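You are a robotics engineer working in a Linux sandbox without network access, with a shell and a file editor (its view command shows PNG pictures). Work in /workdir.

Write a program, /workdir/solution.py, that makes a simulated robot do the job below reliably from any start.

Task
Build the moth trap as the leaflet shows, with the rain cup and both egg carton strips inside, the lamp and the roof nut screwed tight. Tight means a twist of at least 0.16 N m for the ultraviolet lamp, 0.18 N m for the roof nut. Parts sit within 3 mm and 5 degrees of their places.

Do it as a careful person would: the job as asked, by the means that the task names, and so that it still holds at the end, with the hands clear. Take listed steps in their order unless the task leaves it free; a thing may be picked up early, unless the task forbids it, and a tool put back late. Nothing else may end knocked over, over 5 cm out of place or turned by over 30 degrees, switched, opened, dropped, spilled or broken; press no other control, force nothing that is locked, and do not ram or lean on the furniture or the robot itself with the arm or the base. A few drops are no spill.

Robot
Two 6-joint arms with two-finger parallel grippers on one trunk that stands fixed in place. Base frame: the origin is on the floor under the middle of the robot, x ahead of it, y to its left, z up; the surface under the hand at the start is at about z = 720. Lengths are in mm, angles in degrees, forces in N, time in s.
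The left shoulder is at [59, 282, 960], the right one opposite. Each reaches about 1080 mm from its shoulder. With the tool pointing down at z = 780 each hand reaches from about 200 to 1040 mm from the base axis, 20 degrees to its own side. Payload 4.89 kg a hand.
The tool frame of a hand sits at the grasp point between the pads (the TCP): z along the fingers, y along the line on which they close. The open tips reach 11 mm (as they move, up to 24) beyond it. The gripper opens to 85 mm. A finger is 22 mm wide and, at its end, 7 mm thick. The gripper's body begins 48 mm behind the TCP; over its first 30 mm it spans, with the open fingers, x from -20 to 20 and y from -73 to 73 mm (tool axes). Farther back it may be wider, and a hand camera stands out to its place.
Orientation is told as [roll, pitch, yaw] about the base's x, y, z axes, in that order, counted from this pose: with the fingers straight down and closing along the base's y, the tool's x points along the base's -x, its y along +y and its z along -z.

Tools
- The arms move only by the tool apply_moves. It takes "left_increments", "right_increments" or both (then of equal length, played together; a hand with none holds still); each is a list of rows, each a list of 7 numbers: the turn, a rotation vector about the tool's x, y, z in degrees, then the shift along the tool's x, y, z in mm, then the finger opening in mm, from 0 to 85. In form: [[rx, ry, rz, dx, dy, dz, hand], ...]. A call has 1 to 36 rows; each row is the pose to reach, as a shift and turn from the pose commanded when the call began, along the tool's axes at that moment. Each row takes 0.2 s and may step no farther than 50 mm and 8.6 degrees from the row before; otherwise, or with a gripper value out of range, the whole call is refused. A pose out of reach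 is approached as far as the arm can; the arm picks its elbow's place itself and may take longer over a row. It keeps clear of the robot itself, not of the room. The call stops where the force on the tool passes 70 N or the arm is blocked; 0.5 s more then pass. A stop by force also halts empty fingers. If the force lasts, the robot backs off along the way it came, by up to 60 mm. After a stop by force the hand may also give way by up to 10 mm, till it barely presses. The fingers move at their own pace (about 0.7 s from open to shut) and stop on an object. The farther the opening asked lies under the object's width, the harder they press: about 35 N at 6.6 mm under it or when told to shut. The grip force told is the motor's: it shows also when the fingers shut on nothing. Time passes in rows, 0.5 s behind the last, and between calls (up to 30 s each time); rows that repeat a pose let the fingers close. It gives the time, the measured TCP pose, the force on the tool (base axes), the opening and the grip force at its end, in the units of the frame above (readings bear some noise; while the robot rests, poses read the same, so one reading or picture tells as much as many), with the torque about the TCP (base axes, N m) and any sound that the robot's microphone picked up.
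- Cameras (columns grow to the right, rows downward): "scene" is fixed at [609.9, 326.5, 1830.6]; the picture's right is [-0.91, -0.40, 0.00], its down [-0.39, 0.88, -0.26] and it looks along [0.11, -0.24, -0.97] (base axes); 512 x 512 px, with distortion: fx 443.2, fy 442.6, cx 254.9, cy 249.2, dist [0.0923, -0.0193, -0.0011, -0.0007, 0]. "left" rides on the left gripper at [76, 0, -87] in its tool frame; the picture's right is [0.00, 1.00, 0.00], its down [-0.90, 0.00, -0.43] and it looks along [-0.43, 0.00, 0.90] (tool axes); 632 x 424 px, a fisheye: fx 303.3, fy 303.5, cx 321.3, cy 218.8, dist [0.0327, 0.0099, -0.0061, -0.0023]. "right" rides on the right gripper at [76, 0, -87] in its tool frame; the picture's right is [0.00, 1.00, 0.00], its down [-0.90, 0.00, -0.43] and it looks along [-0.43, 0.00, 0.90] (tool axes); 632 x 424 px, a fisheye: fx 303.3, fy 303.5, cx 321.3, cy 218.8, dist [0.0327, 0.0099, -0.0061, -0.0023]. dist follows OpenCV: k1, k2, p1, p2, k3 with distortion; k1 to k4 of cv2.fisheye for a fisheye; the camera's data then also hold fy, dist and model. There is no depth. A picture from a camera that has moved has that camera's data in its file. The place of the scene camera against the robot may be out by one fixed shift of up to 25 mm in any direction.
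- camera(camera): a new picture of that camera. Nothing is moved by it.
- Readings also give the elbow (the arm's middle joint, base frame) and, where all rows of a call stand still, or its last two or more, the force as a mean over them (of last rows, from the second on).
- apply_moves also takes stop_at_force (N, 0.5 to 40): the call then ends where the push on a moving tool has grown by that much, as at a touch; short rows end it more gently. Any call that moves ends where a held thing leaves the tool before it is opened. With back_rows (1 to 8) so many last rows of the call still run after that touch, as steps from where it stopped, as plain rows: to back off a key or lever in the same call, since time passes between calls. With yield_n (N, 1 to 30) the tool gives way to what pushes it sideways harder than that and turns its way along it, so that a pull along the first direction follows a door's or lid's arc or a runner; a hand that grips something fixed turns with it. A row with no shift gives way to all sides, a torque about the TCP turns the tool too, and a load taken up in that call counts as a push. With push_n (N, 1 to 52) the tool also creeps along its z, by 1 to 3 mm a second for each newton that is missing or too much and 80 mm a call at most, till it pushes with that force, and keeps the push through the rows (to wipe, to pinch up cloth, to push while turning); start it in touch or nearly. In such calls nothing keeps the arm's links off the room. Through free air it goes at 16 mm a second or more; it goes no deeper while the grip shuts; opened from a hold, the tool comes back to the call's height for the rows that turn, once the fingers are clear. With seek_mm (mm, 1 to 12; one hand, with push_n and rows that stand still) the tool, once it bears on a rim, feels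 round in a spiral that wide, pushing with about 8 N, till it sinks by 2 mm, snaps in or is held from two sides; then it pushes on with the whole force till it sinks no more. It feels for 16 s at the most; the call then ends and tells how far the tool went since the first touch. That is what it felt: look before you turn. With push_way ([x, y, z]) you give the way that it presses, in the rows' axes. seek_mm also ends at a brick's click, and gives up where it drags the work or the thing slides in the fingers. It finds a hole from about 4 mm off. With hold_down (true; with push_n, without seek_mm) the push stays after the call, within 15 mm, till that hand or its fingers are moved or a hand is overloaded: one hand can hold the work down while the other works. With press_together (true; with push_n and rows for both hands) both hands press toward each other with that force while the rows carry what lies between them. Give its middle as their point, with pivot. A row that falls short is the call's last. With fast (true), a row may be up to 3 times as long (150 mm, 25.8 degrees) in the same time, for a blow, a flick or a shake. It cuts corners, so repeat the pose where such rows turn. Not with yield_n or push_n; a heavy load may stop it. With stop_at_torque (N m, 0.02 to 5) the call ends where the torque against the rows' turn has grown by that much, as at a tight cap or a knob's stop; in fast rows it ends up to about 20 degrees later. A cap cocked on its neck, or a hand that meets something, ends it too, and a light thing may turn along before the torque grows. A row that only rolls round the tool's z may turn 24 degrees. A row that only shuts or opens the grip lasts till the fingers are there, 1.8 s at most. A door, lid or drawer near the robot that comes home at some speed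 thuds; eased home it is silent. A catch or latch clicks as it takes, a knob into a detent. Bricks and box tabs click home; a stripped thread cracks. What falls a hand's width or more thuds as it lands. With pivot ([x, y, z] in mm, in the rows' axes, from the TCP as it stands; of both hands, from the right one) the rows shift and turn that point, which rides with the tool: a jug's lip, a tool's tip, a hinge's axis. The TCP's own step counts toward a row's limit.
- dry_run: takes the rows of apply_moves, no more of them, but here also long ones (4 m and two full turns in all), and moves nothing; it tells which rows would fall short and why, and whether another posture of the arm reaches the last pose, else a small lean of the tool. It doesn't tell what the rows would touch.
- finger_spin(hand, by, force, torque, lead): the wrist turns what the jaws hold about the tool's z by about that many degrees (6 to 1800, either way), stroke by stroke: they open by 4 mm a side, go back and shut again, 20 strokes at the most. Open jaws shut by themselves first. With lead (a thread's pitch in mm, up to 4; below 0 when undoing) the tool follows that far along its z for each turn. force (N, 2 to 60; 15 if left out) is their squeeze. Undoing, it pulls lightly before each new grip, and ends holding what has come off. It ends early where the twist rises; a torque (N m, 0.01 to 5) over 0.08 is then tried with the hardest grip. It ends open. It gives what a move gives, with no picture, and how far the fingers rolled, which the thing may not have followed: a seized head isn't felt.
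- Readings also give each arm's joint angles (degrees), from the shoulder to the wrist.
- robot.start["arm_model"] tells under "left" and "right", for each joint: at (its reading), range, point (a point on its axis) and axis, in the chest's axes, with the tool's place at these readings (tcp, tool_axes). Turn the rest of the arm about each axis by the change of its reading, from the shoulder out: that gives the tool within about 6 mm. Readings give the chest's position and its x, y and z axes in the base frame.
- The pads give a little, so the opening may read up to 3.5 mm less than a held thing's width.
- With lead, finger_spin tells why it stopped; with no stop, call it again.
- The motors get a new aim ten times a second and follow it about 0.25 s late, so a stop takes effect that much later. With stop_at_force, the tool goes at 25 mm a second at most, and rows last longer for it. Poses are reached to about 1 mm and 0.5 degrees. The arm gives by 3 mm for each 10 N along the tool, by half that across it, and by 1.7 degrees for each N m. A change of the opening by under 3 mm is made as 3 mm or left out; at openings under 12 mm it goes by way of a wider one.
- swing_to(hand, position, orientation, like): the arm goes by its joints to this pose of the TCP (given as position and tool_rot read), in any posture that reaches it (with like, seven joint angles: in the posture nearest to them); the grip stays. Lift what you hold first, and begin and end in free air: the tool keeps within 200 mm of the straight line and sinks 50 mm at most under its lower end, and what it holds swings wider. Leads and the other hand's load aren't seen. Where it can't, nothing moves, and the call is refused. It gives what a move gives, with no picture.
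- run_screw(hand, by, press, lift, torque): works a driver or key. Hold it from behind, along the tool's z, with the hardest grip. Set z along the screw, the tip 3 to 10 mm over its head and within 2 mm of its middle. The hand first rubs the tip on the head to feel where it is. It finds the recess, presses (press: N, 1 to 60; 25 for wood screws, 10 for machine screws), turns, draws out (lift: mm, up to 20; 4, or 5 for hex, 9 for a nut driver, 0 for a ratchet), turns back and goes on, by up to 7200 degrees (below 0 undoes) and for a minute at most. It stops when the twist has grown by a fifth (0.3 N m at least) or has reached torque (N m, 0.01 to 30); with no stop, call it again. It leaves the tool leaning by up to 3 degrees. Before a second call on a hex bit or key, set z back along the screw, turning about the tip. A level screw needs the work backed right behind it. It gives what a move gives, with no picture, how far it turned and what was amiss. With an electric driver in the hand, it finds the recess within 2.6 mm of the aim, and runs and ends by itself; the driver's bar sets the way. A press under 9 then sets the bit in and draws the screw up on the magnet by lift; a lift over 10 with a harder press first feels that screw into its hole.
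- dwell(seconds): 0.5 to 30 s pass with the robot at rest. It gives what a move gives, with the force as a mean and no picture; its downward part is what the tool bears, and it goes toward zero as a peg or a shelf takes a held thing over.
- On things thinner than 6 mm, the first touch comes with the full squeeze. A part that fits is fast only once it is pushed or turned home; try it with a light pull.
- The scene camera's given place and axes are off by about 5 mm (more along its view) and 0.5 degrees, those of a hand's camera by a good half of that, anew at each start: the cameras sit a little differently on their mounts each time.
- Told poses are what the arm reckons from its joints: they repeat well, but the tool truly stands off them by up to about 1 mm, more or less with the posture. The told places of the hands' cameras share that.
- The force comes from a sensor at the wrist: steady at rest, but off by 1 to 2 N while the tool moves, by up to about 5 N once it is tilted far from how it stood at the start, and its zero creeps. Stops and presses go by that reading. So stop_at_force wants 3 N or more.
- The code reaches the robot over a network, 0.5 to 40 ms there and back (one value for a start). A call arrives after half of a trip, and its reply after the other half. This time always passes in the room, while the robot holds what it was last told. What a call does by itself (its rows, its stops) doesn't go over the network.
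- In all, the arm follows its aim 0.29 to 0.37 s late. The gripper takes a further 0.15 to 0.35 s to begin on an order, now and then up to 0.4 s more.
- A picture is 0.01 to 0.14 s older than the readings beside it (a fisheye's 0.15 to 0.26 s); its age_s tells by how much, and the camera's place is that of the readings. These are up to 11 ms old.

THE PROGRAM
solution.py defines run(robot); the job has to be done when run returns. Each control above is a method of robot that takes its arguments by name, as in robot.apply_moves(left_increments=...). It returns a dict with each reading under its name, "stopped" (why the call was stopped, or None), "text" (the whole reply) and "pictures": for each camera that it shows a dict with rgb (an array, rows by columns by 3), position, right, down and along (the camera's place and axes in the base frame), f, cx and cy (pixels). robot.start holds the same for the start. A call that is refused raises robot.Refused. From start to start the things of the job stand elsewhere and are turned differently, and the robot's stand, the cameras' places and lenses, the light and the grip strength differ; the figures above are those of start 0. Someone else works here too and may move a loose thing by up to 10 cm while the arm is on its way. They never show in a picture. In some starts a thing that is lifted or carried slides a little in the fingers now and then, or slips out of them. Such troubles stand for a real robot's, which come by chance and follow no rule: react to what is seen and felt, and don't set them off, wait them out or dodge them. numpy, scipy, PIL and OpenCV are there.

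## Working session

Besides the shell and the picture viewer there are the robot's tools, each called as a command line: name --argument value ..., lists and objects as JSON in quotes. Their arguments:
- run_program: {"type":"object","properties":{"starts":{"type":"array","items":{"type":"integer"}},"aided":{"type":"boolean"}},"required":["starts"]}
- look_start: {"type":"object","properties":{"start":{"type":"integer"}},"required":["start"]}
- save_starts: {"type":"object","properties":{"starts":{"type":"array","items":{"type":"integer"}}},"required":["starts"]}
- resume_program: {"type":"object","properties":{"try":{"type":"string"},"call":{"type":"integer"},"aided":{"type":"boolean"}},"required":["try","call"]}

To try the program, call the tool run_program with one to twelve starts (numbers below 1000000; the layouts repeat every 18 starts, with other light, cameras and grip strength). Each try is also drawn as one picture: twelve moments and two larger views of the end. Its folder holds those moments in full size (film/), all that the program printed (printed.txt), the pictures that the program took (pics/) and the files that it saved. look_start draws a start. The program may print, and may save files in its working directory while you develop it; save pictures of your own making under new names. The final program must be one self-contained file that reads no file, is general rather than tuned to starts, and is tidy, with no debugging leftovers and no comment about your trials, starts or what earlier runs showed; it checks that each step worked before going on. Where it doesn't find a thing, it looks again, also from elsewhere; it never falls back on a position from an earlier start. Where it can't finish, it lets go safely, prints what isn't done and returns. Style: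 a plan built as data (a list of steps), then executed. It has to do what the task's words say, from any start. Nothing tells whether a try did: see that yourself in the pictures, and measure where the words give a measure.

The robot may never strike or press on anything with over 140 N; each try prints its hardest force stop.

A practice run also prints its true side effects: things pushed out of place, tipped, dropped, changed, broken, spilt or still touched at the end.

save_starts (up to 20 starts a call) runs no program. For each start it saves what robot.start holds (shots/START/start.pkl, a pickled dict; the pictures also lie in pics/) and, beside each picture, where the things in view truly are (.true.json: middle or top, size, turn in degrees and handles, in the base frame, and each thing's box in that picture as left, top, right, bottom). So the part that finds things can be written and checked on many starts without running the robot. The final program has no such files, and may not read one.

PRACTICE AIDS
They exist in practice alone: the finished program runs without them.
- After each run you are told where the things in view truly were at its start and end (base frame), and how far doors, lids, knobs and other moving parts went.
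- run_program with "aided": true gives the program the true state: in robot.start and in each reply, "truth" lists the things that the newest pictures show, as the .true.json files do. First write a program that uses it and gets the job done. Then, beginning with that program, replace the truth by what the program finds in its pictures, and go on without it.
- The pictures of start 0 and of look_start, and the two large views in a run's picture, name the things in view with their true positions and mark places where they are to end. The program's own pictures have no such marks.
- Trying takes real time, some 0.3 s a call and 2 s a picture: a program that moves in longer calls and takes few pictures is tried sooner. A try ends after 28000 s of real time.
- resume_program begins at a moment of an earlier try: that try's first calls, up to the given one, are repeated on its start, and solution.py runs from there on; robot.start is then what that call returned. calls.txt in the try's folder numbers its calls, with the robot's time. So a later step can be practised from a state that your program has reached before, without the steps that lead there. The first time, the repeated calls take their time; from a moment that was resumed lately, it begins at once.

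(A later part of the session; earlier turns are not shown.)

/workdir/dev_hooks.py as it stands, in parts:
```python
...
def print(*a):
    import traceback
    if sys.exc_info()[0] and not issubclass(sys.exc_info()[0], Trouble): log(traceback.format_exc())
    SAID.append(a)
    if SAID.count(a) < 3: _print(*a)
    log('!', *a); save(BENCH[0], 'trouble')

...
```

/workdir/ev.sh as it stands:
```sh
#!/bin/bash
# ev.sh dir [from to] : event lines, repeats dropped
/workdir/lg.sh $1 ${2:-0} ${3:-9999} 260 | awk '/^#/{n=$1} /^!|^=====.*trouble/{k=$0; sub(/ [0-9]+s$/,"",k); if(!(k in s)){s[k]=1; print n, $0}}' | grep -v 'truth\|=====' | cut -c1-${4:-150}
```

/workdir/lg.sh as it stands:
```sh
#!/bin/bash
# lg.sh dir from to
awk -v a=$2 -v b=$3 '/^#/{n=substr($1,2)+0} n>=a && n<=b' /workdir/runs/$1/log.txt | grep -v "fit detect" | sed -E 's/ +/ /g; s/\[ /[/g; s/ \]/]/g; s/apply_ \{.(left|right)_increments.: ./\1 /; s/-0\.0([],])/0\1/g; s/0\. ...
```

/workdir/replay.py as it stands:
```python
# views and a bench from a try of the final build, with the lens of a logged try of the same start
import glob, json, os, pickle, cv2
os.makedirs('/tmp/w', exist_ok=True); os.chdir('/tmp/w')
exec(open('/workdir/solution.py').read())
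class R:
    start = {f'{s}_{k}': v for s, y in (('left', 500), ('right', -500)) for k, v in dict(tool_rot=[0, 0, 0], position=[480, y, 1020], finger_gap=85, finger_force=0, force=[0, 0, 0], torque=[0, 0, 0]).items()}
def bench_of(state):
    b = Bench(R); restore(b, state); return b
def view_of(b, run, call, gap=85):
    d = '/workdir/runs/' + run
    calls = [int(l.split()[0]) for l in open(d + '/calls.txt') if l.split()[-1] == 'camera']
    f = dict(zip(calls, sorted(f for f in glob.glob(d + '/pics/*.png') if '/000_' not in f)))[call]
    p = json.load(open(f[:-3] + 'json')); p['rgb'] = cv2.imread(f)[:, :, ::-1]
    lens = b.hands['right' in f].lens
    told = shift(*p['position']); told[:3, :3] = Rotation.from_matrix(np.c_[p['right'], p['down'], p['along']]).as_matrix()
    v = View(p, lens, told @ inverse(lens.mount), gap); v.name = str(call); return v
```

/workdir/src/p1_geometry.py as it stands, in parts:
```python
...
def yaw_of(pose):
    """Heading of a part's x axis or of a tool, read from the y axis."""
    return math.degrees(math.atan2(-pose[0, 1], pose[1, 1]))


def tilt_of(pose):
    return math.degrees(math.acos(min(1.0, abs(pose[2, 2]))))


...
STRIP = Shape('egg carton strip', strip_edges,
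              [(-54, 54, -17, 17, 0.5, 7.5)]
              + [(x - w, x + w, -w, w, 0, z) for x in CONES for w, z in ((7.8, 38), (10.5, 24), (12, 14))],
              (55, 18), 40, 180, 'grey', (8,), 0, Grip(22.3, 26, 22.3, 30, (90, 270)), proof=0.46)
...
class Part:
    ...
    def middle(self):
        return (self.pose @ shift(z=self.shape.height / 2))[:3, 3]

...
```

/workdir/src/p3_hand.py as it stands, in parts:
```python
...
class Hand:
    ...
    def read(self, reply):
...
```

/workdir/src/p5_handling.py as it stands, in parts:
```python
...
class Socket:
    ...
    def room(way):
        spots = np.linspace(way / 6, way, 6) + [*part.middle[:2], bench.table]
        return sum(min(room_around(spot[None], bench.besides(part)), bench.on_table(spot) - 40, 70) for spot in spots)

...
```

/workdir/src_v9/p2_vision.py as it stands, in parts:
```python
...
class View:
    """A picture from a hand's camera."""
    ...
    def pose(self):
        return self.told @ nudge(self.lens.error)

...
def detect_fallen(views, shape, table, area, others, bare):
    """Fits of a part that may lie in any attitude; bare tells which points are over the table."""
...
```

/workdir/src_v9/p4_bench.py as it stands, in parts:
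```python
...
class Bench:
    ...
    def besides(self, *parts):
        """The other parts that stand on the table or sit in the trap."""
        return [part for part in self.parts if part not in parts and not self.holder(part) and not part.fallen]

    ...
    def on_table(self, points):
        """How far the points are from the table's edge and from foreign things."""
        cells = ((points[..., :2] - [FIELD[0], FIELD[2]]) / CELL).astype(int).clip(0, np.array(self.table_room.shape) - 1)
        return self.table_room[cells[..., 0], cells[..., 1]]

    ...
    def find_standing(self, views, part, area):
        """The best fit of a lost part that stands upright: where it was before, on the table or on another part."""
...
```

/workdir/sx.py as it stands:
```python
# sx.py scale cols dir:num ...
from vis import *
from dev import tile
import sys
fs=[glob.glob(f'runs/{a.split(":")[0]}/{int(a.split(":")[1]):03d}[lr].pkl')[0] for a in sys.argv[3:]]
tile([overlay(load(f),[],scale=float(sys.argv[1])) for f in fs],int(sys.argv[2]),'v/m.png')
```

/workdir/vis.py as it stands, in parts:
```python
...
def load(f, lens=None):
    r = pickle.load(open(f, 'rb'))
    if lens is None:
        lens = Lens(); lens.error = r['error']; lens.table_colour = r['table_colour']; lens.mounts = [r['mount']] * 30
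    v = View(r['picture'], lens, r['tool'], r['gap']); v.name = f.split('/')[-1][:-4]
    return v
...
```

```bash
cd /workdir && ./ev.sh 054_start80 | head -80; echo; ./ev.sh 054_start88 | head -60
```

```text
#85 ! DROP
#86 ! lay egg carton strip 1 in its fence: the egg carton strip slipped out of the fingers
#96 ! locate egg carton strip True fallen [706.9 36.8 744.2] tilt 104 18s
#96 ! locate tub True [730.4 81. 756.9] tilt 0 2s
#96 ! choose 56 4 36 0s ('left','lean',29,29,'to',array([700.,607.,740.]),76)
#96 ! pick cross 29 foot [15. 67. 29.] axis [-0.01 -0.97 -0.24]
#120 ! locate egg carton strip True [846.9 816.6 739.9] tilt 0 20s
#123 ! lay egg carton strip 1 in its fence: the egg carton strip is not where it was
#130 ! locate egg carton strip False fallen [846.9 816.6 739.9] tilt 0 14s
#136 ! locate egg carton strip True [846.5 816.7 739.9] tilt 0 24s
#139 ! lay egg carton strip 1 in its fence: the egg carton strip has moved out of reach
#139 ! lay egg carton strip 1 in its fence: the egg carton strip cannot be gripped
#143 ! Not done: lay egg carton strip 1 in its fence; lay egg carton strip 2 in its fence; press the funnel lid on; screw the lamp in tight; stand van

#107 ! DROP
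#108 ! lay egg carton strip 1 in its fence: the egg carton strip slipped out of the fingers
#116 ! locate egg carton strip True [662.1 211. 739.9] tilt 0 10s
#116 ! lay egg carton strip 1 in its fence: the egg carton strip cannot be gripped
#120 ! Not done: lay egg carton strip 1 in its fence; lay egg carton strip 2 in its fence; press the funnel lid on; screw the lamp in tight; stand van
```

```bash
cd /workdir && python sx.py 1 2 054_start80:116 054_start80:118 054_start80:120 054_start80:123 && cp v/m.png v/m80.png; ls runs/054_start88/*.pkl | tail -20; ./lg.sh 054_start80 100 124 220
```

```text
runs/054_start88/061l.pkl
runs/054_start88/063l.pkl
runs/054_start88/068r.pkl
runs/054_start88/071r.pkl
runs/054_start88/075r.pkl
runs/054_start88/079r.pkl
runs/054_start88/082r.pkl
runs/054_start88/087r.pkl
runs/054_start88/090r.pkl
runs/054_start88/095l.pkl
runs/054_start88/098l.pkl
runs/054_start88/102l.pkl
runs/054_start88/112l.pkl
runs/054_start88/114l.pkl
runs/054_start88/116l.pkl
runs/054_start88/fits.pkl
runs/054_start88/state_108.pkl
runs/054_start88/state_116.pkl
runs/054_start88/state_120.pkl
runs/054_start88/state_90.pkl
#100 t224 left 2r [0,0,0,0,0,0,56.0]'} -> p[678.6 78.3 817.3] rot[-29.1 1.2 -11.4] F[1.2 -2.2 1.1] T[0.34 0.16 -0.09] gap56.3 gf0.1 
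#101 t226 left 8r [0.6,0.2,0.1,-0.7,0.3,33.8,56.0]','stop_at_force': 6} -> p[675.3 62.9 787.6] rot[-29.5 1. -11.9] F[0.3 -1.2 1.2] T[0.23 0.04 -0.01] gap56.3 gf0.1 
#102 t228 left 7r [0.2,0.1,-0.4,-0.7,-0.4,17.6,56.0]','stop_at_force': 5} -> p[674.1 54.7 772.6] rot[-29.7 1.5 -11.4] F[0.9 -1.9 1.8] T[0.37 0.1 -0.05] gap56.3 gf0.0 
#103 t232 left 15r [0,-0.1,0.3,-0.1,-0.6,9.2,56.0]','stop_at_force': 4} -> p[673.5 48.8 764.9] rot[-29.7 1.5 -11.4] F[0.7 -0.8 2.] T[0.24 0.08 -0.03] gap56.3 gf0.0 
#104 t233 left 2r [0,0,0,0,0,0,32.0]'} -> p[673.5 48.9 765.2] rot[-29.7 1.5 -11.4] F[0.8 -1.4 2.6] T[0.23 0.09 -0.02] gap41.9 gf34.7 
#105 t235 left 3r [0,0,0,0.2,-4.5,-7.8,32.0]','stop_at_force': 40} -> p[673.2 48.9 774.] rot[-29.7 1.5 -11.4] F[1.2 -1.7 0.6] T[0.26 0.16 -0.09] gap41.9 gf34.2 
#106 t237 left 6r [0,0,0,0.5,-10.4,-18.2,32.0]','stop_at_force': 40} -> p[673.1 49.1 794.5] rot[-29.7 1.5 -11.4] F[1.2 -1.7 0.2] T[0.23 0.17 -0.09] gap41.9 gf34.2 
#107 t239 left 9r [0,0,0,4.6,-87.4,-153.1,32.0]'} -> p[672.8 49.1 971.6] rot[-29.7 1.5 -11.4] F[1.3 -1.5 0.] T[0.21 0.18 -0.09] gap41.9 gf34.3 
#108 t244 left 23r [0.7,-29.4,-52.4,122.8,466.0,-261.3,32.0]'} -> p[659.3 597.2 968.9] rot[-28.9 1.4 48.5] F[1.9 -2.2 1.8] T[0.37 0.33 0.04] gap41.9 gf34.5 
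#109 t253 left 21r [-0.1,-0.1,-0.2,-3.7,94.3,168.9,32.0]','stop_at_force': 12} -> p[658.1 596.8 775.8] rot[-28.9 1.4 49.] F[1.4 -2.4 1.6] T[0.38 0.25 0.09] gap41.6 gf41.9 
#110 look 110l
#111 t259 left 30r [-0.1,0.1,0.2,-0.8,13.9,24.7,32.0]','stop_at_force': 4} -> p[657.8 596.8 754.6] rot[-28.9 1.2 48.4] F[1.8 -2.4 4.2] T[0.47 0.25 0.02] gap41.6 gf41.3 stopped in row 25 (left hand): the force on the tool
#112 t260 left 2r [0,0,0,0,0,0,56.0]'} -> p[657.8 596.8 754.6] rot[-28.9 1.2 48.4] F[1.4 -2. 3.1] T[0.4 0.33 0.05] gap56.0 gf0.0 
#113 t263 left 7r [0,0,0,0.9,-20.3,-36.8,56.0]'} -> p[657.9 596.9 796.4] rot[-28.9 1.2 48.4] F[1.6 -2.4 1.] T[0.36 0.24 0.06] gap56.0 gf0.0 
#114 t264 left 5r [0,0,0,3.4,-79.0,-143.1,85.0]'} -> p[658.6 597.5 959.8] rot[-29. 1.6 48.6] F[1.6 -2.5 0.9] T[0.37 0.24 0.06] gap84.8 gf0.0 
#115 t267 left 9r [-28.7,6.7,32.0,-34.3,-4.8,1.5,85.0]'} -> p[684.9 620.1 960.] rot[0.1 -0.2 16.2] F[0. 0.1 -0.2] T[-0.01 0.01 0.02] gap84.8 gf0.0 
#116 look 116l
#117 t270 left 10r [0,0.2,-70.1,-0.1,-0.1,0.1,85.0]'} -> p[684.9 620.3 960.2] rot[0.2 -0.2 86.2] F[-0.1 -0.1 0.3] T[0.02 0. 0.01] gap84.8 gf0.1 
#118 look 118l
#119 t274 left 19r [0.3,-0.2,139.9,0.3,-0.1,0.3,85.0]'} -> p[685.3 619.6 960.1] rot[-0.1 0. -53.7] F[-0.2 0.1 -0.3] T[-0.01 -0.02 0.01] gap84.8 gf0.0 
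#120 look 120l
===== locate state 120
 fit find_s3 strip s0.00/0 at [705.9 -294.3 721.] yaw 104.3 d[0. 0. 0. 0. 0. 0.]
! locate egg carton strip True [846.9 816.6 739.9] tilt 0 20s
! truth [('strip',[661.0,-71.0,740],-2.0,0),('strip',[688.0,618.0,734.0],-130,107)]
#121 t293 left 19r [0,-0.1,-143.8,128.7,255.6,-0.4,85.0]'} -> p[814.5 875.6 959.4] rot[0.1 0.4 90.2] F[0.5 -0.7 0.6] T[0.11 0.07 0.01] gap84.8 gf0.0 
#122 t294 left 3r [0.1,-0.4,0.1,-9.8,-17.9,75.5,85.0]'} -> p[832.3 884.9 884.1] rot[-0.2 -0.4 90.2] F[0.8 -0.1 0.6] T[0.03 0.11 0.02] gap84.8 gf0.1 
#123 look 123l
! lay egg carton strip 1 in its fence: the egg carton strip is not where it was
===== trouble state 123
#124 t297 left 3r [0,0,0,9.7,16.9,-75.9,85.0]'} -> p[815.6 874.7 960.] rot[-0.3 -0.5 90.2] F[0.9 -0.4 -0.4] T[0.07 0.13 0.01] gap84.8 gf0.2 
```

View /workdir/v/m80.png

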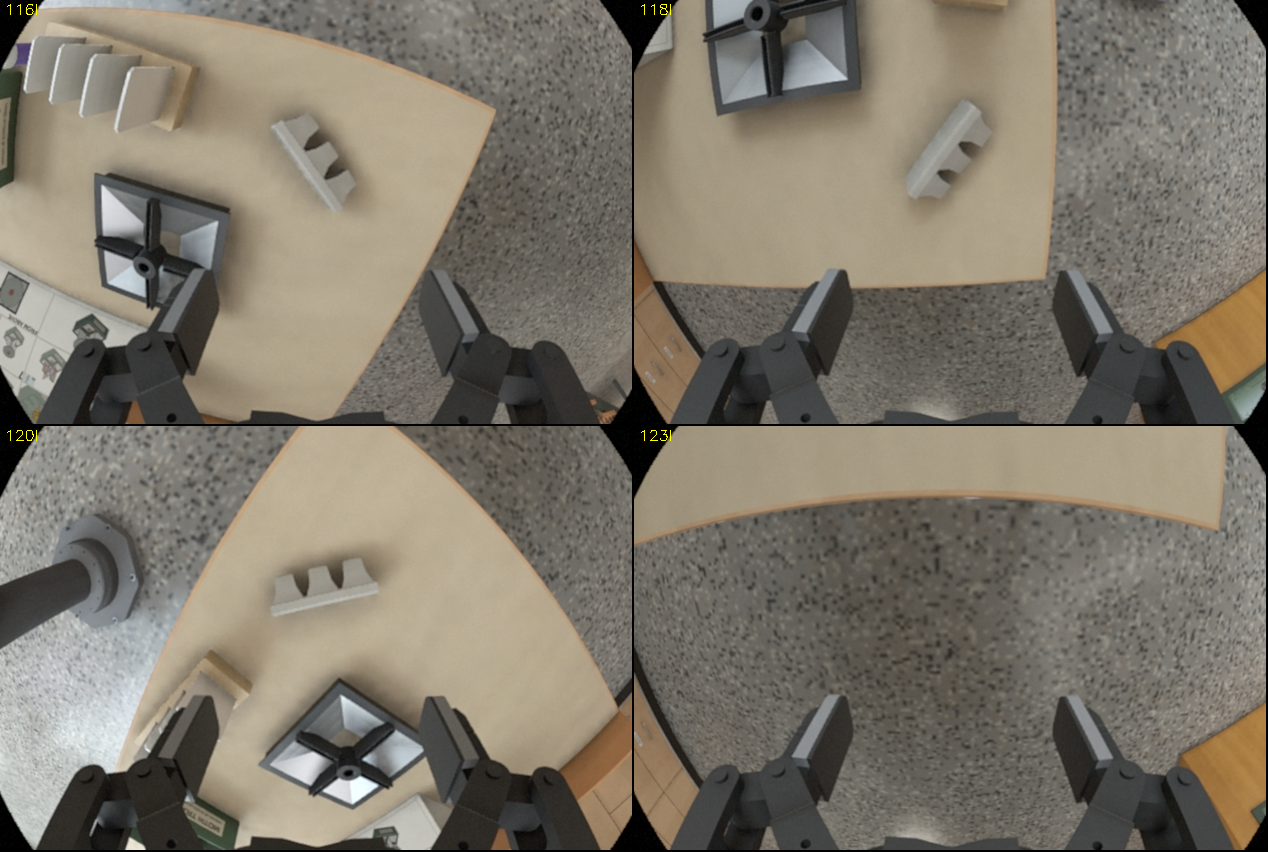

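```bash
cd /workdir && cat vis.py | head -40; cat > y1.py <<'EOF'
import sys
exec(open('/workdir/replay.py').read())
def dview(b, run, name):
    d = pickle.load(open(glob.glob(f'/workdir/runs/{run}/{name:03d}[lr].pkl')[0], 'rb'))
    lens = b.hands[d['side'] == 'right'].lens
    v = View(d['picture'], lens, d['tool'], d['gap']); v.name = str(name); v.truth = d['truth']; return v
if __name__ == '__main__':
    run = '054_start80'
    b = bench_of(f'/workdir/runs/{run}/state_96.pkl')
    cv2.imwrite('/workdir/v/room.png', np.uint8(np.minimum(b.table_room * 4 + 60 * (b.table_room > 0), 255)))
    views = [dview(b, run, n) for n in (116, 118, 120)]
    part = [p for p in b.parts if p.shape is STRIP and p.fallen][0]
    x, y = 685, 620
    area, others = (x - 240, x + 240, y - 240, y + 240), b.besides(part)
    s = b.find_standing(views, part, area); print(s and (s.pose[:3, 3], s.support, s.count, s.score))
    for f in detect_fallen(views, part.shape, b.table, area, others, lambda points: b.on_table(points) > 2):
        print(Part(STRIP, f.pose).middle, tilt_of(f.pose), f.support, f.count, f.score)
EOF
python y1.py
```

```text
exec(open('/workdir/src/p1_geometry.py').read()); exec(open('/workdir/src/p2_vision.py').read())
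import pickle, json, glob, time
np.set_printoptions(precision=2, suppress=True, linewidth=200)
def oldview(f, lens):
    r = pickle.load(open(f, 'rb')); tp, tR, side, w = r['tool']; T = np.eye(4); T[:3, :3] = tR; T[:3, 3] = tp
    return View(r['pictures'][side], lens, T, w)
def truth(s):
    T = {}
    for c in ('scene', 'left', 'right'):
        for t in json.load(open(f'/workdir/shots/{s%18}/pics/000_{c}.true.json'))['things']: T[(t['name'], tuple(t['centre']))] = t
    return list(T.values())
def load(f, lens=None):
    r = pickle.load(open(f, 'rb'))
    if lens is None:
        lens = Lens(); lens.error = r['error']; lens.table_colour = r['table_colour']; lens.mounts = [r['mount']] * 30
    v = View(r['picture'], lens, r['tool'], r['gap']); v.name = f.split('/')[-1][:-4]
    return v
def overlay(v, items, crop=None, scale=2, gamma=0.75):
    im = cv2.resize((255 * (v.rgb[:, :, ::-1] / 255) ** gamma).astype(np.uint8), None, fx=scale, fy=scale, interpolation=cv2.INTER_CUBIC)
    for sh, pose in items:
        eye = v.pose[:3, 3]; e = sh.edges(carried(inverse(pose), eye)); p = carried(pose, e[:, :3])
        p = p[v.shows(p) & ~hidden(eye, p, pose, sh.solids)]
        for u in v.project(p): cv2.circle(im, tuple(int(round(((c + .5) * scale - .5) * 16)) for c in u), 12, (0, 0, 255), -1, cv2.LINE_AA, 4)
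    if crop: im = im[int(crop[1] * scale):int(crop[3] * scale), int(crop[0] * scale):int(crop[2] * scale)].copy()
    cv2.putText(im, v.name, (4, 14), 0, 0.5, (0, 255, 255), 1)
    return im
(array([847.36, 816.56, 719.9 ]), 0.5547703180212014, 157, 6.951252160863045)Traceback (most recent call last):
  File "/workdir/y1.py", line 17, in <module>
    print(Part(STRIP, f.pose).middle, tilt_of(f.pose), f.support, f.count, f.score)
    ~~~~~^^^^^^^^^^^^^^^^^^^^^^^^^^^^^^^^^^^^^^^^^^^^^^^^^^^^^^^^^^^^^^^^^^^^^^^^^^
  File "<string>", line 2210, in print
ValueError: setting an array element with a sequence. The requested array has an inhomogeneous shape after 1 dimensions. The detected shape was (4,) + inhomogeneous part.
```

View /workdir/v/room.png

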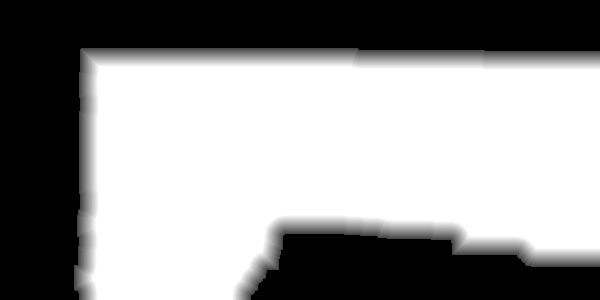

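```bash
cd /workdir && sed -i "s/^def dview/print = _print\ndef dview/" y1.py && python y1.py; cat > y2.py <<'EOF'
exec(open('/workdir/y1.py').read().split("if __name__")[0])
run = '054_start88'
b = bench_of(f'/workdir/runs/{run}/state_108.pkl')
views = [dview(b, run, n) for n in (112, 114, 116)]
part = [p for p in b.parts if p.shape is STRIP and p.fallen][0]
for p in b.parts: print(p.shape.name, p.middle, yaw_of(p.pose), p.fitted, p.lost)
x, y = part.middle[:2]
area, others = (x - 240, x + 240, y - 240, y + 240), b.besides(part)
s = b.find_standing(views, part, area); print(s and (s.pose[:3, 3], yaw_of(s.pose), s.support, s.count, s.score))
for f in detect_fallen(views, part.shape, b.table, area, others, lambda points: b.on_table(points) > 2):
    print(Part(STRIP, f.pose).middle, tilt_of(f.pose), f.support, f.count, f.score)
EOF
python y2.py; python sx.py 1 2 054_start88:112 054_start88:114 054_start88:116; grep -n "STRIP = " -A8 src/p1*.py; grep -n "class Shape" -A32 src/p1*.py
```

```text
(array([847.36, 816.56, 719.9 ]), 0.5547703180212014, 157, 6.951252160863045)
[873.24 806.48 753.79] 73.34432486072212 0.5076923076923077 132 5.832940533407844
[871.35 806.41 755.18] 79.48903410700625 0.47058823529411764 120 5.15503583534274
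[869.93 817.67 752.08] 84.99090770541676 0.4766666666666667 143 5.700104287545
[872.81 817.57 748.33] 11.004650327410651 0.49800796812749004 125 5.567898350348083
[866.96 813.97 756.26] 22.153855368433607 0.5703125 146 6.891112156815654
[884.62 823.1  733.9 ] 58.578924284094015 0.46735395189003437 136 5.450236822673271
[846.04 810.46 770.19] 86.68307308090438 0.46464646464646464 138 5.458360057834884
[847.96 831.74 758.01] 86.27258095390211 0.4657534246575342 136 5.4315716280750745
[834.66 820.63 771.12] 85.82531196140293 0.49377593360995853 119 5.386459508886515
[867.88 812.79 759.76] 25.827260090482802 0.5598455598455598 145 6.741433258397231
[854.27 804.42 776.11] 44.71266541677715 0.502283105022831 110 5.267989648343226
tub [760.42  48.82 757.43] 118.56085690244478 True False
funnel lid [898.63 422.77 747.93] 76.1292397521654 False False
rain roof [ 861.75 -124.66  729.93] 0.4365098031809024 False False
rain cup [760.42  48.82 741.43] 28.560856902444772 True False
roof nut [ 868.37 -282.48  727.93] 0.08567109314893749 False False
ultraviolet lamp [667.23 179.08 792.93] 0.030069901695785814 False False
egg carton strip [717.3   32.5  802.03] 118.80097776348155 False True
egg carton strip [ 684.55 -258.84  739.93] 87.63323918311598 False False
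vane [666.53 230.82 773.93] 1.1880785525308473 False False
vane [665.66 272.81 773.93] 1.1880785525308473 False False
vane [664.79 314.8  773.93] 1.1880785525308473 False False
vane [663.92 356.79 773.93] 1.1880785525308473 False False
vane rack [665.78 266.81 731.93] 1.1880785525308473 False False
(array([662.14, 211.  , 719.93]), 90.35790846424773, 0.9024390243902439, 37, 5.489322283439857)
[701.93  23.61 754.82] 13.982935092125137 0.6829268292682927 336 12.518255556952539
[698.06  25.91 754.01] 74.77782567395774 0.579476861167002 288 9.834048433725183
[707.09  26.36 754.49] 27.446756798478972 0.5119617224880383 214 7.489354333497961
[706.04  20.7  742.14] 77.84759446884617 0.5521327014218009 233 8.42793991169759
[704.8   25.01 753.37] 0.9881835664210925 0.7853107344632768 417 16.036498994779873
[699.89  22.26 753.02] 74.1581348365775 0.5911016949152542 279 9.87334485527273
[707.09  26.37 754.65] 27.45875961233402 0.5273159144893111 222 7.856830172248925
[706.54  20.43 741.05] 78.45493201853473 0.5653206650831354 238 8.72134245056741
[701.81  23.58 754.95] 14.295200248747113 0.692156862745098 353 13.00444678922303
[700.08  22.49 756.46] 32.51991685673777 0.6460807600950119 272 10.655436866204312
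[703.9   21.51 747.06] 58.083005992555 0.4654471544715447 229 7.043493541964505
[704.8   25.01 753.38] 0.9725851476474136 0.7853107344632768 417 16.036498994779873
[706.43  20.55 741.41] 77.71126378945735 0.5366430260047281 227 8.085342440528358
[704.8   25.01 753.38] 0.9723407460588359 0.7853107344632768 417 16.036498994779873
[699.9   22.28 753.  ] 74.21275065015415 0.5835095137420718 276 9.693988102179233
[702.14  31.41 755.38] 13.114855753583571 0.5105973025048169 265 8.311921884328367
[706.68  28.54 754.2 ] 82.86842051346565 0.5074309978768577 239 7.844692856186695
[704.77  23.04 749.1 ] 34.57644899476387 0.5164835164835165 235 7.917542381181615
[704.79  25.01 753.38] 0.9562906923023521 0.7815442561205274 415 15.921266943121083
[702.2   25.31 756.07] 63.28847657727479 0.48254620123203285 235 7.397293189810338
[705.27  25.57 754.51] 20.06978361633704 0.5843137254901961 298 10.0868188186007
[710.6   26.92 748.88] 31.78266756643562 0.4942263279445728 214 7.229907878526901
323:STRIP = Shape('egg carton strip', strip_edges,
324-              [(-54, 54, -17, 17, 0.5, 7.5)]
325-              + [(x - w, x + w, -w, w, 0, z) for x in CONES for w, z in ((7.8, 38), (10.5, 24), (12, 14))],
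326-              (55, 18), 40, 180, 'grey', (8,), 0, Grip(22.3, 26, 22.3, 30, (90, 270)), proof=0.46)
327-CUP = Shape('rain cup', cup_edges, [(11.3, 0.5, 19), (17.3, 18.5, 33.5)], (18,), 34, 0, 'yellow', (20, 33), 0, Grip(36, 52, 3, 16))
328-NUT = Shape('roof nut', nut_edges, [(13.3, 6.5, 15.5)], (14,), 16, 0, 'red', (7, 15), 0, Grip(28, 46, 8, 4.5))
329-ROOF = Shape('rain roof', roof_edges, [(79.4, 0.3, 2.6), (16.5, 2, 19.6)], (80,), 20, 0, 'grey', (2,), 0,
330-             Grip(34, 54, 7, 5), deck=3)
331-LAMP = Shape('ultraviolet lamp', lamp_edges, [(6, 0.5, 13), (13.4, 12.5, 27.3), (11.7, 27, 79), (13.4, 79, 91.6), (2.3, 91, 122)],
295:class Shape:
296-    """A kind of part.  Its frame lies in the middle of its foot, with z up."""
297-    name: str
298-    edges: Callable             # gives its edge samples, as seen from a point
299-    solids: list                # boxes (x0, x1, y0, y1, z0, z1) and cylinders (radius, z0, z1)
300-    half: tuple = (0, 0)        # half its length and width; one number: its radius
301-    height: float = 0
302-    period: float = 0           # the turn after which it looks the same; 0: round
303-    colour: str = 'grey'
304-    levels: tuple = ()          # heights at which that colour fills its outline
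305-    stands: float = 0           # how far over the table its foot is at first
306-    grip: Optional[Grip] = None
307-    coloured: tuple = ()        # the solids that have the colour, if not all have
308-    deck: float = 0             # the height of a flat top that other parts can stand on
309-    proof: float = 0.55         # the share of its edges that a picture must show
310-
311-
312-def mirrored(*boxes):
313-    return [b for x0, x1, y0, y1, z0, z1 in boxes for b in (
314-        (x0, x1, y0, y1, z0, z1), (-x1, -x0, y0, y1, z0, z1), (y0, y1, x0, x1, z0, z1), (y0, y1, -x1, -x0, z0, z1))]
315-
316-
317-TUB = Shape('tub', tub_edges, mirrored((86, 89, -89, 89, 0, 73.5)), (90, 90), 74, 90, 'green', (4, 72), 0,
318-            Grip(4, 26, 4, 46, (0, 90, 180, 270), (-88, 88)))
319-LID = Shape('funnel lid', lid_edges,
320-            [(15.6, 21, 55.6), (-84, 84, -84, 84, 12, 13)]
321-            + mirrored((20, 85, -5, 5, 22, 44.6), (80, 90.4, -90.4, 90.4, 27.5, 29.8)),
322-            (91, 91), 56, 90, 'grey', (28,), 0, Grip(32, 52, 8, 46, (0, 90, 180, 270)))
323-STRIP = Shape('egg carton strip', strip_edges,
324-              [(-54, 54, -17, 17, 0.5, 7.5)]
325-              + [(x - w, x + w, -w, w, 0, z) for x in CONES for w, z in ((7.8, 38), (10.5, 24), (12, 14))],
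326-              (55, 18), 40, 180, 'grey', (8,), 0, Grip(22.3, 26, 22.3, 30, (90, 270)), proof=0.46)
327-CUP = Shape('rain cup', cup_edges, [(11.3, 0.5, 19), (17.3, 18.5, 33.5)], (18,), 34, 0, 'yellow', (20, 33), 0, Grip(36, 52, 3, 16))
```

View /workdir/v/m.png

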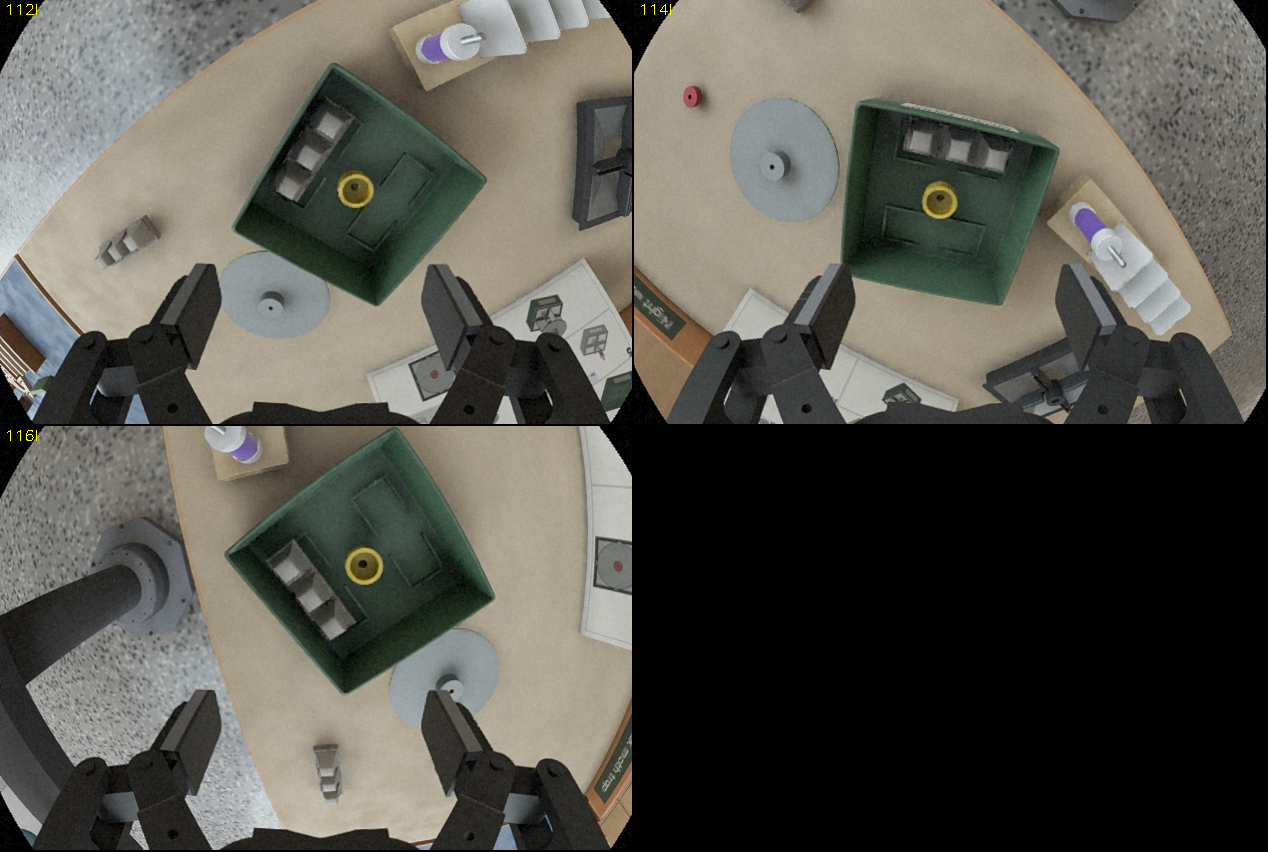

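```bash
cd /workdir && cat ed.py; ./ev.sh 054_start83 | head -40; grep -h "fit .* nut" runs/05*/log.txt runs/04*/log.txt 2>/dev/null | awk '{print $2,$4}' | sort | uniq | head -40
```

```text
def sub(path, a, b, n=1):
    path = path if '/' in path or path.endswith('.py') else __import__('glob').glob(f'src/{path}*.py')[0]
    s = open(path).read(); assert s.count(a) == n, (path, a, s.count(a)); open(path, 'w').write(s.replace(a, b))
def between(path, start, end, new):
    path = path if '/' in path or path.endswith('.py') else __import__('glob').glob(f'src/{path}*.py')[0]
    s = open(path).read(); i = s.index(start); j = s.index(end, i) if end else len(s); open(path, 'w').write(s[:i] + new + s[j:])
#64 ! set the rain cup on its peg: the rain cup slipped out of the fingers
#71 ! locate rain cup True [794.1 -310.2 737.7] tilt 0 5s
#89 ! locate rain cup True fallen [773.7 -338.2 736.9] tilt 74 8s
#89 ! choose 52 140 120 6s ('right','lean',38,36,'to',array([835.,-291.,721.]),0)
#89 ! pick None 38 foot [-268. -345. 13.] axis [-0.82 -0.49 0.28]
#114 ! locate rain cup True [834.8 -291.3 737.7] tilt 0 8s
#143 ! locate rain cup False fallen [716.9 110.8 735.] tilt 0 1s
#204 ! set the rain cup on its peg: the rain cup was not found again
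#538 ! Not done: set the rain cup on its peg; lay egg carton strip 1 in its fence; lay egg carton strip 2 in its fence; press the funnel lid on; screw
find_s3 s0.00/0
find_s3 s0.01/1
find_s3 s0.28/46
find_s3 s0.98/162
refine1 s0.40/22
refine1 s0.53/29
refine1 s0.85/47
refine1 s0.87/48
refine1 s0.89/49
refine1 s0.91/50
refine1 s0.93/51
refine1 s0.95/52
refine2 s0.74/77
refine2 s0.83/86
refine2 s0.87/90
refine2 s0.88/92
refine2 s0.88/97
refine2 s0.89/93
refine2 s0.90/94
refine2 s0.91/95
refine2 s0.92/96
refine2 s0.93/102
refine2 s0.93/97
refine2 s0.94/103
refine2 s0.94/98
refine2 s0.95/104
refine2 s0.95/105
refine2 s0.95/99
refine2 s0.96/100
refine2 s0.96/106
shut_o1 s0.59/22
shut_o1 s0.89/34
shut_o1 s0.90/35
shut_o1 s0.92/36
shut_o1 s0.95/35
shut_o1 s0.95/36
shut_o1 s0.95/37
shut_o1 s0.97/35
shut_o1 s0.97/36
shut_o1 s0.97/37
```

```bash
cd /workdir && ./lg.sh 054_start83 54 66 240; echo ...; ./lg.sh 054_start83 114 146 240
```

```text
#54 look 054r
#55 t117 right 5r [0,-0.1,29.9,12.4,-103.9,-0.9,85.0]'} -> p[865.3 -329.2 869.8] rot[0.3 0. -14.8] F[0.5 0.4 -0.1] T[-0.04 0.07 -0.01] gap85.2 gf0.0 
#56 look 056r
#57 t118 right 3r [0.3,0,-0.2,75.9,-1.7,0,52.0]'} -> p[791. -311.8 870.3] rot[-0.3 -0.4 -14.8] F[0.5 -0.1 0.3] T[0.04 0.05 -0.01] gap52.4 gf0.1 
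#58 t120 right 3r [-0.3,0.4,-0.2,0.2,0.9,78.9,52.0]'} -> p[791. -311.4 790.2] rot[0.2 0.2 -14.8] F[0.1 0.1 -0.2] T[-0.01 -0.01 0.] gap52.0 gf0.1 
#59 look 059r
 fit refine1 cup s0.93/75 at [792. -311.4 721.] yaw 0.2 d[0.5 -0. 0.3 0. 0. -0.1]
 fit refine2 cup s0.95/143 at [791.6 -311.4 721.5] yaw 0.8 d[0.1 0. 0.8 0. 0. 0.5]
#60 t120 right 2r [0.2,-0.2,-0.2,-0.5,0.2,-2.0,52.0]'} -> p[792.2 -311. 792.4] rot[0.2 0.2 -14.3] F[0.1 0.1 -0.4] T[-0.01 -0.01 -0.01] gap52.4 gf0.1 
#61 t124 right 12r [0.2,-0.2,0.3,0.4,-0.6,32.2,52.0]','stop_at_force': 6} -> p[791.7 -311.3 760.5] rot[-0.4 -0.1 -14.8] F[0.4 -0.2 -0.3] T[0.05 0.04 0.01] gap52.0 gf0.1 
#62 t129 right 2r [0,0,0,0,0,0,33.0]'} -> p[791.7 -311.3 760.5] rot[-0.4 -0.1 -14.8] F[0. 0. 0.] T[0.01 -0.02 0.01] gap35.2 gf3.4 
#63 look 063r
 fit shut_o1 cup s0.81/46 at [791.5 -311.6 721.7] yaw 0.2 d[0. 0. 0.3 -0. 0. 0.]
#64 t131 right 7r [0,0,0,-0.1,-0.2,-30,33.0]','stop_at_force': 40} -> p[791.6 -311.5 790.6] rot[-0.4 -0.1 -14.8] F[0.2 0. -0.7] T[0.01 0.01 -0.02] gap35.2 gf3.7 
! set the rain cup on its peg: the rain cup slipped out of the fingers
===== trouble state 64
#65 t133 right 4r [0,0,0,-0.2,-0.9,-133.1,85.0]'} -> p[791.1 -311.7 923.5] rot[-0.3 -0.3 -14.8] F[-0.1 0.2 -0.3] T[-0.03 -0.04 -0.01] gap85.2 gf0.1 
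#66 t135 right 4r [-0.4,0.2,-22.6,-0.2,0.1,-0.2,85.0]'} -> p[791.2 -311.6 923.4] rot[-0.1 0.2 7.8] F[0. -0.2 -0.2] T[0.02 -0.02 -0.02] gap85.2 gf0.0 
...
#114 look 114r
===== locate state 114
 fit find_s3 cup s0.04/9 at [792.9 -309.6 721.3] yaw 0.4 d[-1.6 0.4 -0. -0. -0. -0.]
! locate rain cup True [834.8 -291.3 737.7] tilt 0 8s
! truth [('cup',[835.0,-292.0,737.0],161.0,0)]
#115 t241 right 9r [0.2,0.3,-61.3,-35.3,66.7,0.4,85.0]'} -> p[910.9 -290.2 923.5] rot[0.2 0.1 0.] F[-0.2 -0.2 -0.5] T[0.02 -0.04 -0.02] gap85.2 gf0.2 
#116 t242 right 3r [0.2,-0.1,0,-0.1,-0.4,54.1,85.0]'} -> p[911.3 -290.1 869.3] rot[-0.5 -0.1 -0.1] F[-0.1 -0.5 -0.1] T[0.06 -0.02 -0.01] gap85.2 gf0.0 
#117 look 117r
#118 t243 right 3r [-0.5,0.1,-0.1,76.4,-1.3,-0.1,52.0]'} -> p[834. -292.2 869.4] rot[0.2 0.1 0.4] F[0. -0.4 -0.1] T[0.07 0. -0.01] gap52.4 gf0.1 
#119 t244 right 3r [0.2,-0.1,0.4,-1.0,0.7,78.0,52.0]'} -> p[834.9 -291.1 792.] rot[0.2 0.1 -0.1] F[-0.4 0. 0.1] T[-0.01 -0.07 -0.01] gap52.4 gf0.0 
#120 look 120r
 fit refine1 cup s0.96/78 at [835.1 -291.1 721.1] yaw 89.8 d[0.1 -0.3 0.4 0. -0. -0.2]
 fit refine2 cup s0.95/143 at [835. -291.1 721.4] yaw 90.4 d[0.1 -0.1 0.7 0. -0. 0.4]
#121 t246 right 2r [0.2,-0.1,-0.1,-0.1,0,-0.1,52.0]'} -> p[835.3 -291.1 792.1] rot[-0.1 -0.4 -0.1] F[0. 0. 0.] T[0. -0.02 -0.01] gap52.4 gf0.0 
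#122 t249 right 12r [-0.1,0.4,-0.1,0.6,0,32.0,52.0]','stop_at_force': 6} -> p[835.4 -291.2 759.6] rot[0.2 0.1 -0.1] F[0. 0.1 0.3] T[-0.02 -0.01 0.] gap52.4 gf0.0 
#123 t254 right 2r [0,0,0,0,0,0,33.0]'} -> p[835.4 -291.1 759.6] rot[-0.2 0.3 -0.1] F[0.1 -0.2 0.2] T[0.04 -0.01 0.] gap36.0 gf4.6 
#124 look 124r
 fit shut_o1 cup s0.84/49 at [835. -291.2 722.1] yaw 89.9 d[0. -0. 0.7 0. 0. 0.]
#125 t256 right 7r [0,0,0,0.2,-0.1,-30,33.0]','stop_at_force': 40} -> p[835. -291. 789.5] rot[-0.2 0.4 -0.1] F[0.3 -0.1 -0.5] T[0.02 0.03 -0.03] gap36.0 gf5.1 
#126 t258 right 4r [0,0,0,0.4,-0.2,-62.3,33.0]'} -> p[835. -291.1 851.7] rot[-0.2 0.3 -0.1] F[0.1 -0.4 -0.4] T[0.06 0. -0.02] gap36.0 gf4.8 
#127 t262 right 18r [0.1,0,-16.0,56.3,415.3,-1.3,33.0]'} -> p[777.7 124. 853.4] rot[-0.1 0. 16.1] F[0. -0.3 -0.3] T[0.03 -0.01 -0.01] gap36.0 gf5.1 
#128 look 128r
#129 t264 right 4r [0.1,0.3,0.3,62.4,4.8,1.6,33.0]'} -> p[717.4 111.2 851.5] rot[-0.4 0.4 16.] F[0.3 -0.3 -0.5] T[0.05 0.02 -0.01] gap36.0 gf4.9 
#130 t267 right 8r [-0.2,-0.1,0.2,0.5,0.8,61.7,33.0]','stop_at_force': 12} -> p[715.4 112.1 790.3] rot[-0.4 0.5 15.5] F[-0.1 0.2 0.2] T[-0.02 -0.04 0.] gap36.0 gf4.5 
#131 look 131r
 fit refine1 tub s1.00/78 at [715.7 110.7 721.2] yaw 45.9 d[-0.4 0. 1.7 -0. 0. 0.1]
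 fit refine2 tub s0.99/181 at [715.9 110.8 721.4] yaw 45.9 d[-0.3 -0. 1.9 0. -0. 0.]
#132 t268 right 2r [-0.2,-0.2,-0.4,-0.6,-1.2,4.6,33.0]'} -> p[716.3 110.7 785.3] rot[0.3 0.4 16.] F[-0.1 0.2 0.] T[-0.02 -0.03 0.] gap36.0 gf5.0 
#133 t275 right 33r [0.5,-0.1,0.1,-0.3,0.2,31.0,33.0]','stop_at_force': 8} -> p[717.3 111.2 756.3] rot[-0.5 0.3 16.] F[0.5 -1.7 4.4] T[0.04 0.04 0.] gap35.6 gf3.5 
! set the rain cup on its peg: the rain cup slipped out of the fingers
===== trouble state 133
#134 t278 right 9r [0,0,0,0.4,-0.7,-79.9,33.0]'} -> p[716.5 110.7 834.4] rot[-0.4 0.4 16.] F[0.1 -0.2 -0.4] T[0.02 0.01 -0.02] gap35.6 gf4.1 
#135 t280 right 6r [0,0,0,1.3,-1.3,-185.6,33.0]'} -> p[716.1 110.6 1020.] rot[-0.4 0.4 16.] F[-0.1 -0.2 -0.5] T[0.03 -0.02 -0.01] gap35.6 gf4.7 
#136 t283 right 16r [-0.5,-0.3,16.0,395.2,-521.8,6.4,33.0]'} -> p[477.5 -498.5 1018.2] rot[-0.1 -0.3 -0.3] F[-0.2 0.5 -0.3] T[-0.06 -0.03 -0.01] gap35.6 gf3.9 
#137 t286 left 12r [0.1,-0.1,23.0,-237.8,-387.6,-1.1,85.0]'} -> p[716.6 111. 1020.4] rot[0. 0. -23.2] F[0.3 -0.9 0.1] T[0.11 0.04 0.02] gap85.2 gf0.1 
#138 t288 left 4r [0,0,0.1,-0.4,0,96.7,85.0]'} -> p[717.1 111. 923.7] rot[0. 0. -23.2] F[0.6 -0.5 0.2] T[0.07 0.09 0.05] gap85.2 gf0.1 
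#139 look 139l
#140 t290 left 10r [0,0,-69.9,0.1,-0.2,0,85.0]'} -> p[717. 110.8 923.9] rot[0. -0.1 46.3] F[0.6 -0.7 -0.2] T[0.08 0.08 0.03] gap85.2 gf0.0 
#141 look 141l
#142 t295 left 19r [0.1,0,139.6,0,0.1,0.2,85.0]'} -> p[717. 110.6 923.2] rot[-0.1 -0.1 -93.3] F[0. -0.2 0.4] T[0.02 0. 0.01] gap85.2 gf0.0 
#143 look 143l
===== locate state 143
 fit find_s3 cup s0.00/0 at [835. -291.2 721.4] yaw 89.9 d[0. 0. 0. 0. 0. 0.]
! locate rain cup False fallen [716.9 110.8 735.] tilt 0 1s
! truth [('cup',[477.0,-499.0,1004.0],161.0,1)]
#144 t298 left 10r [-0.1,0,-65.4,-61.5,-13.5,-0.3,85.0]'} -> p[700. 50.3 923.5] rot[0.2 0. -27.8] F[0.4 -0.4 0.2] T[0.07 0.06 0.02] gap85.2 gf0.0 
#145 look 145l
#146 t301 left 10r [0.2,0.1,-69.9,-0.1,-0.3,-0.2,85.0]'} -> p[700.1 50.2 923.4] rot[0.2 0. 42.1] F[0.3 -0.3 -0.2] T[0.04 0.05 0.03] gap85.2 gf0.2 
```

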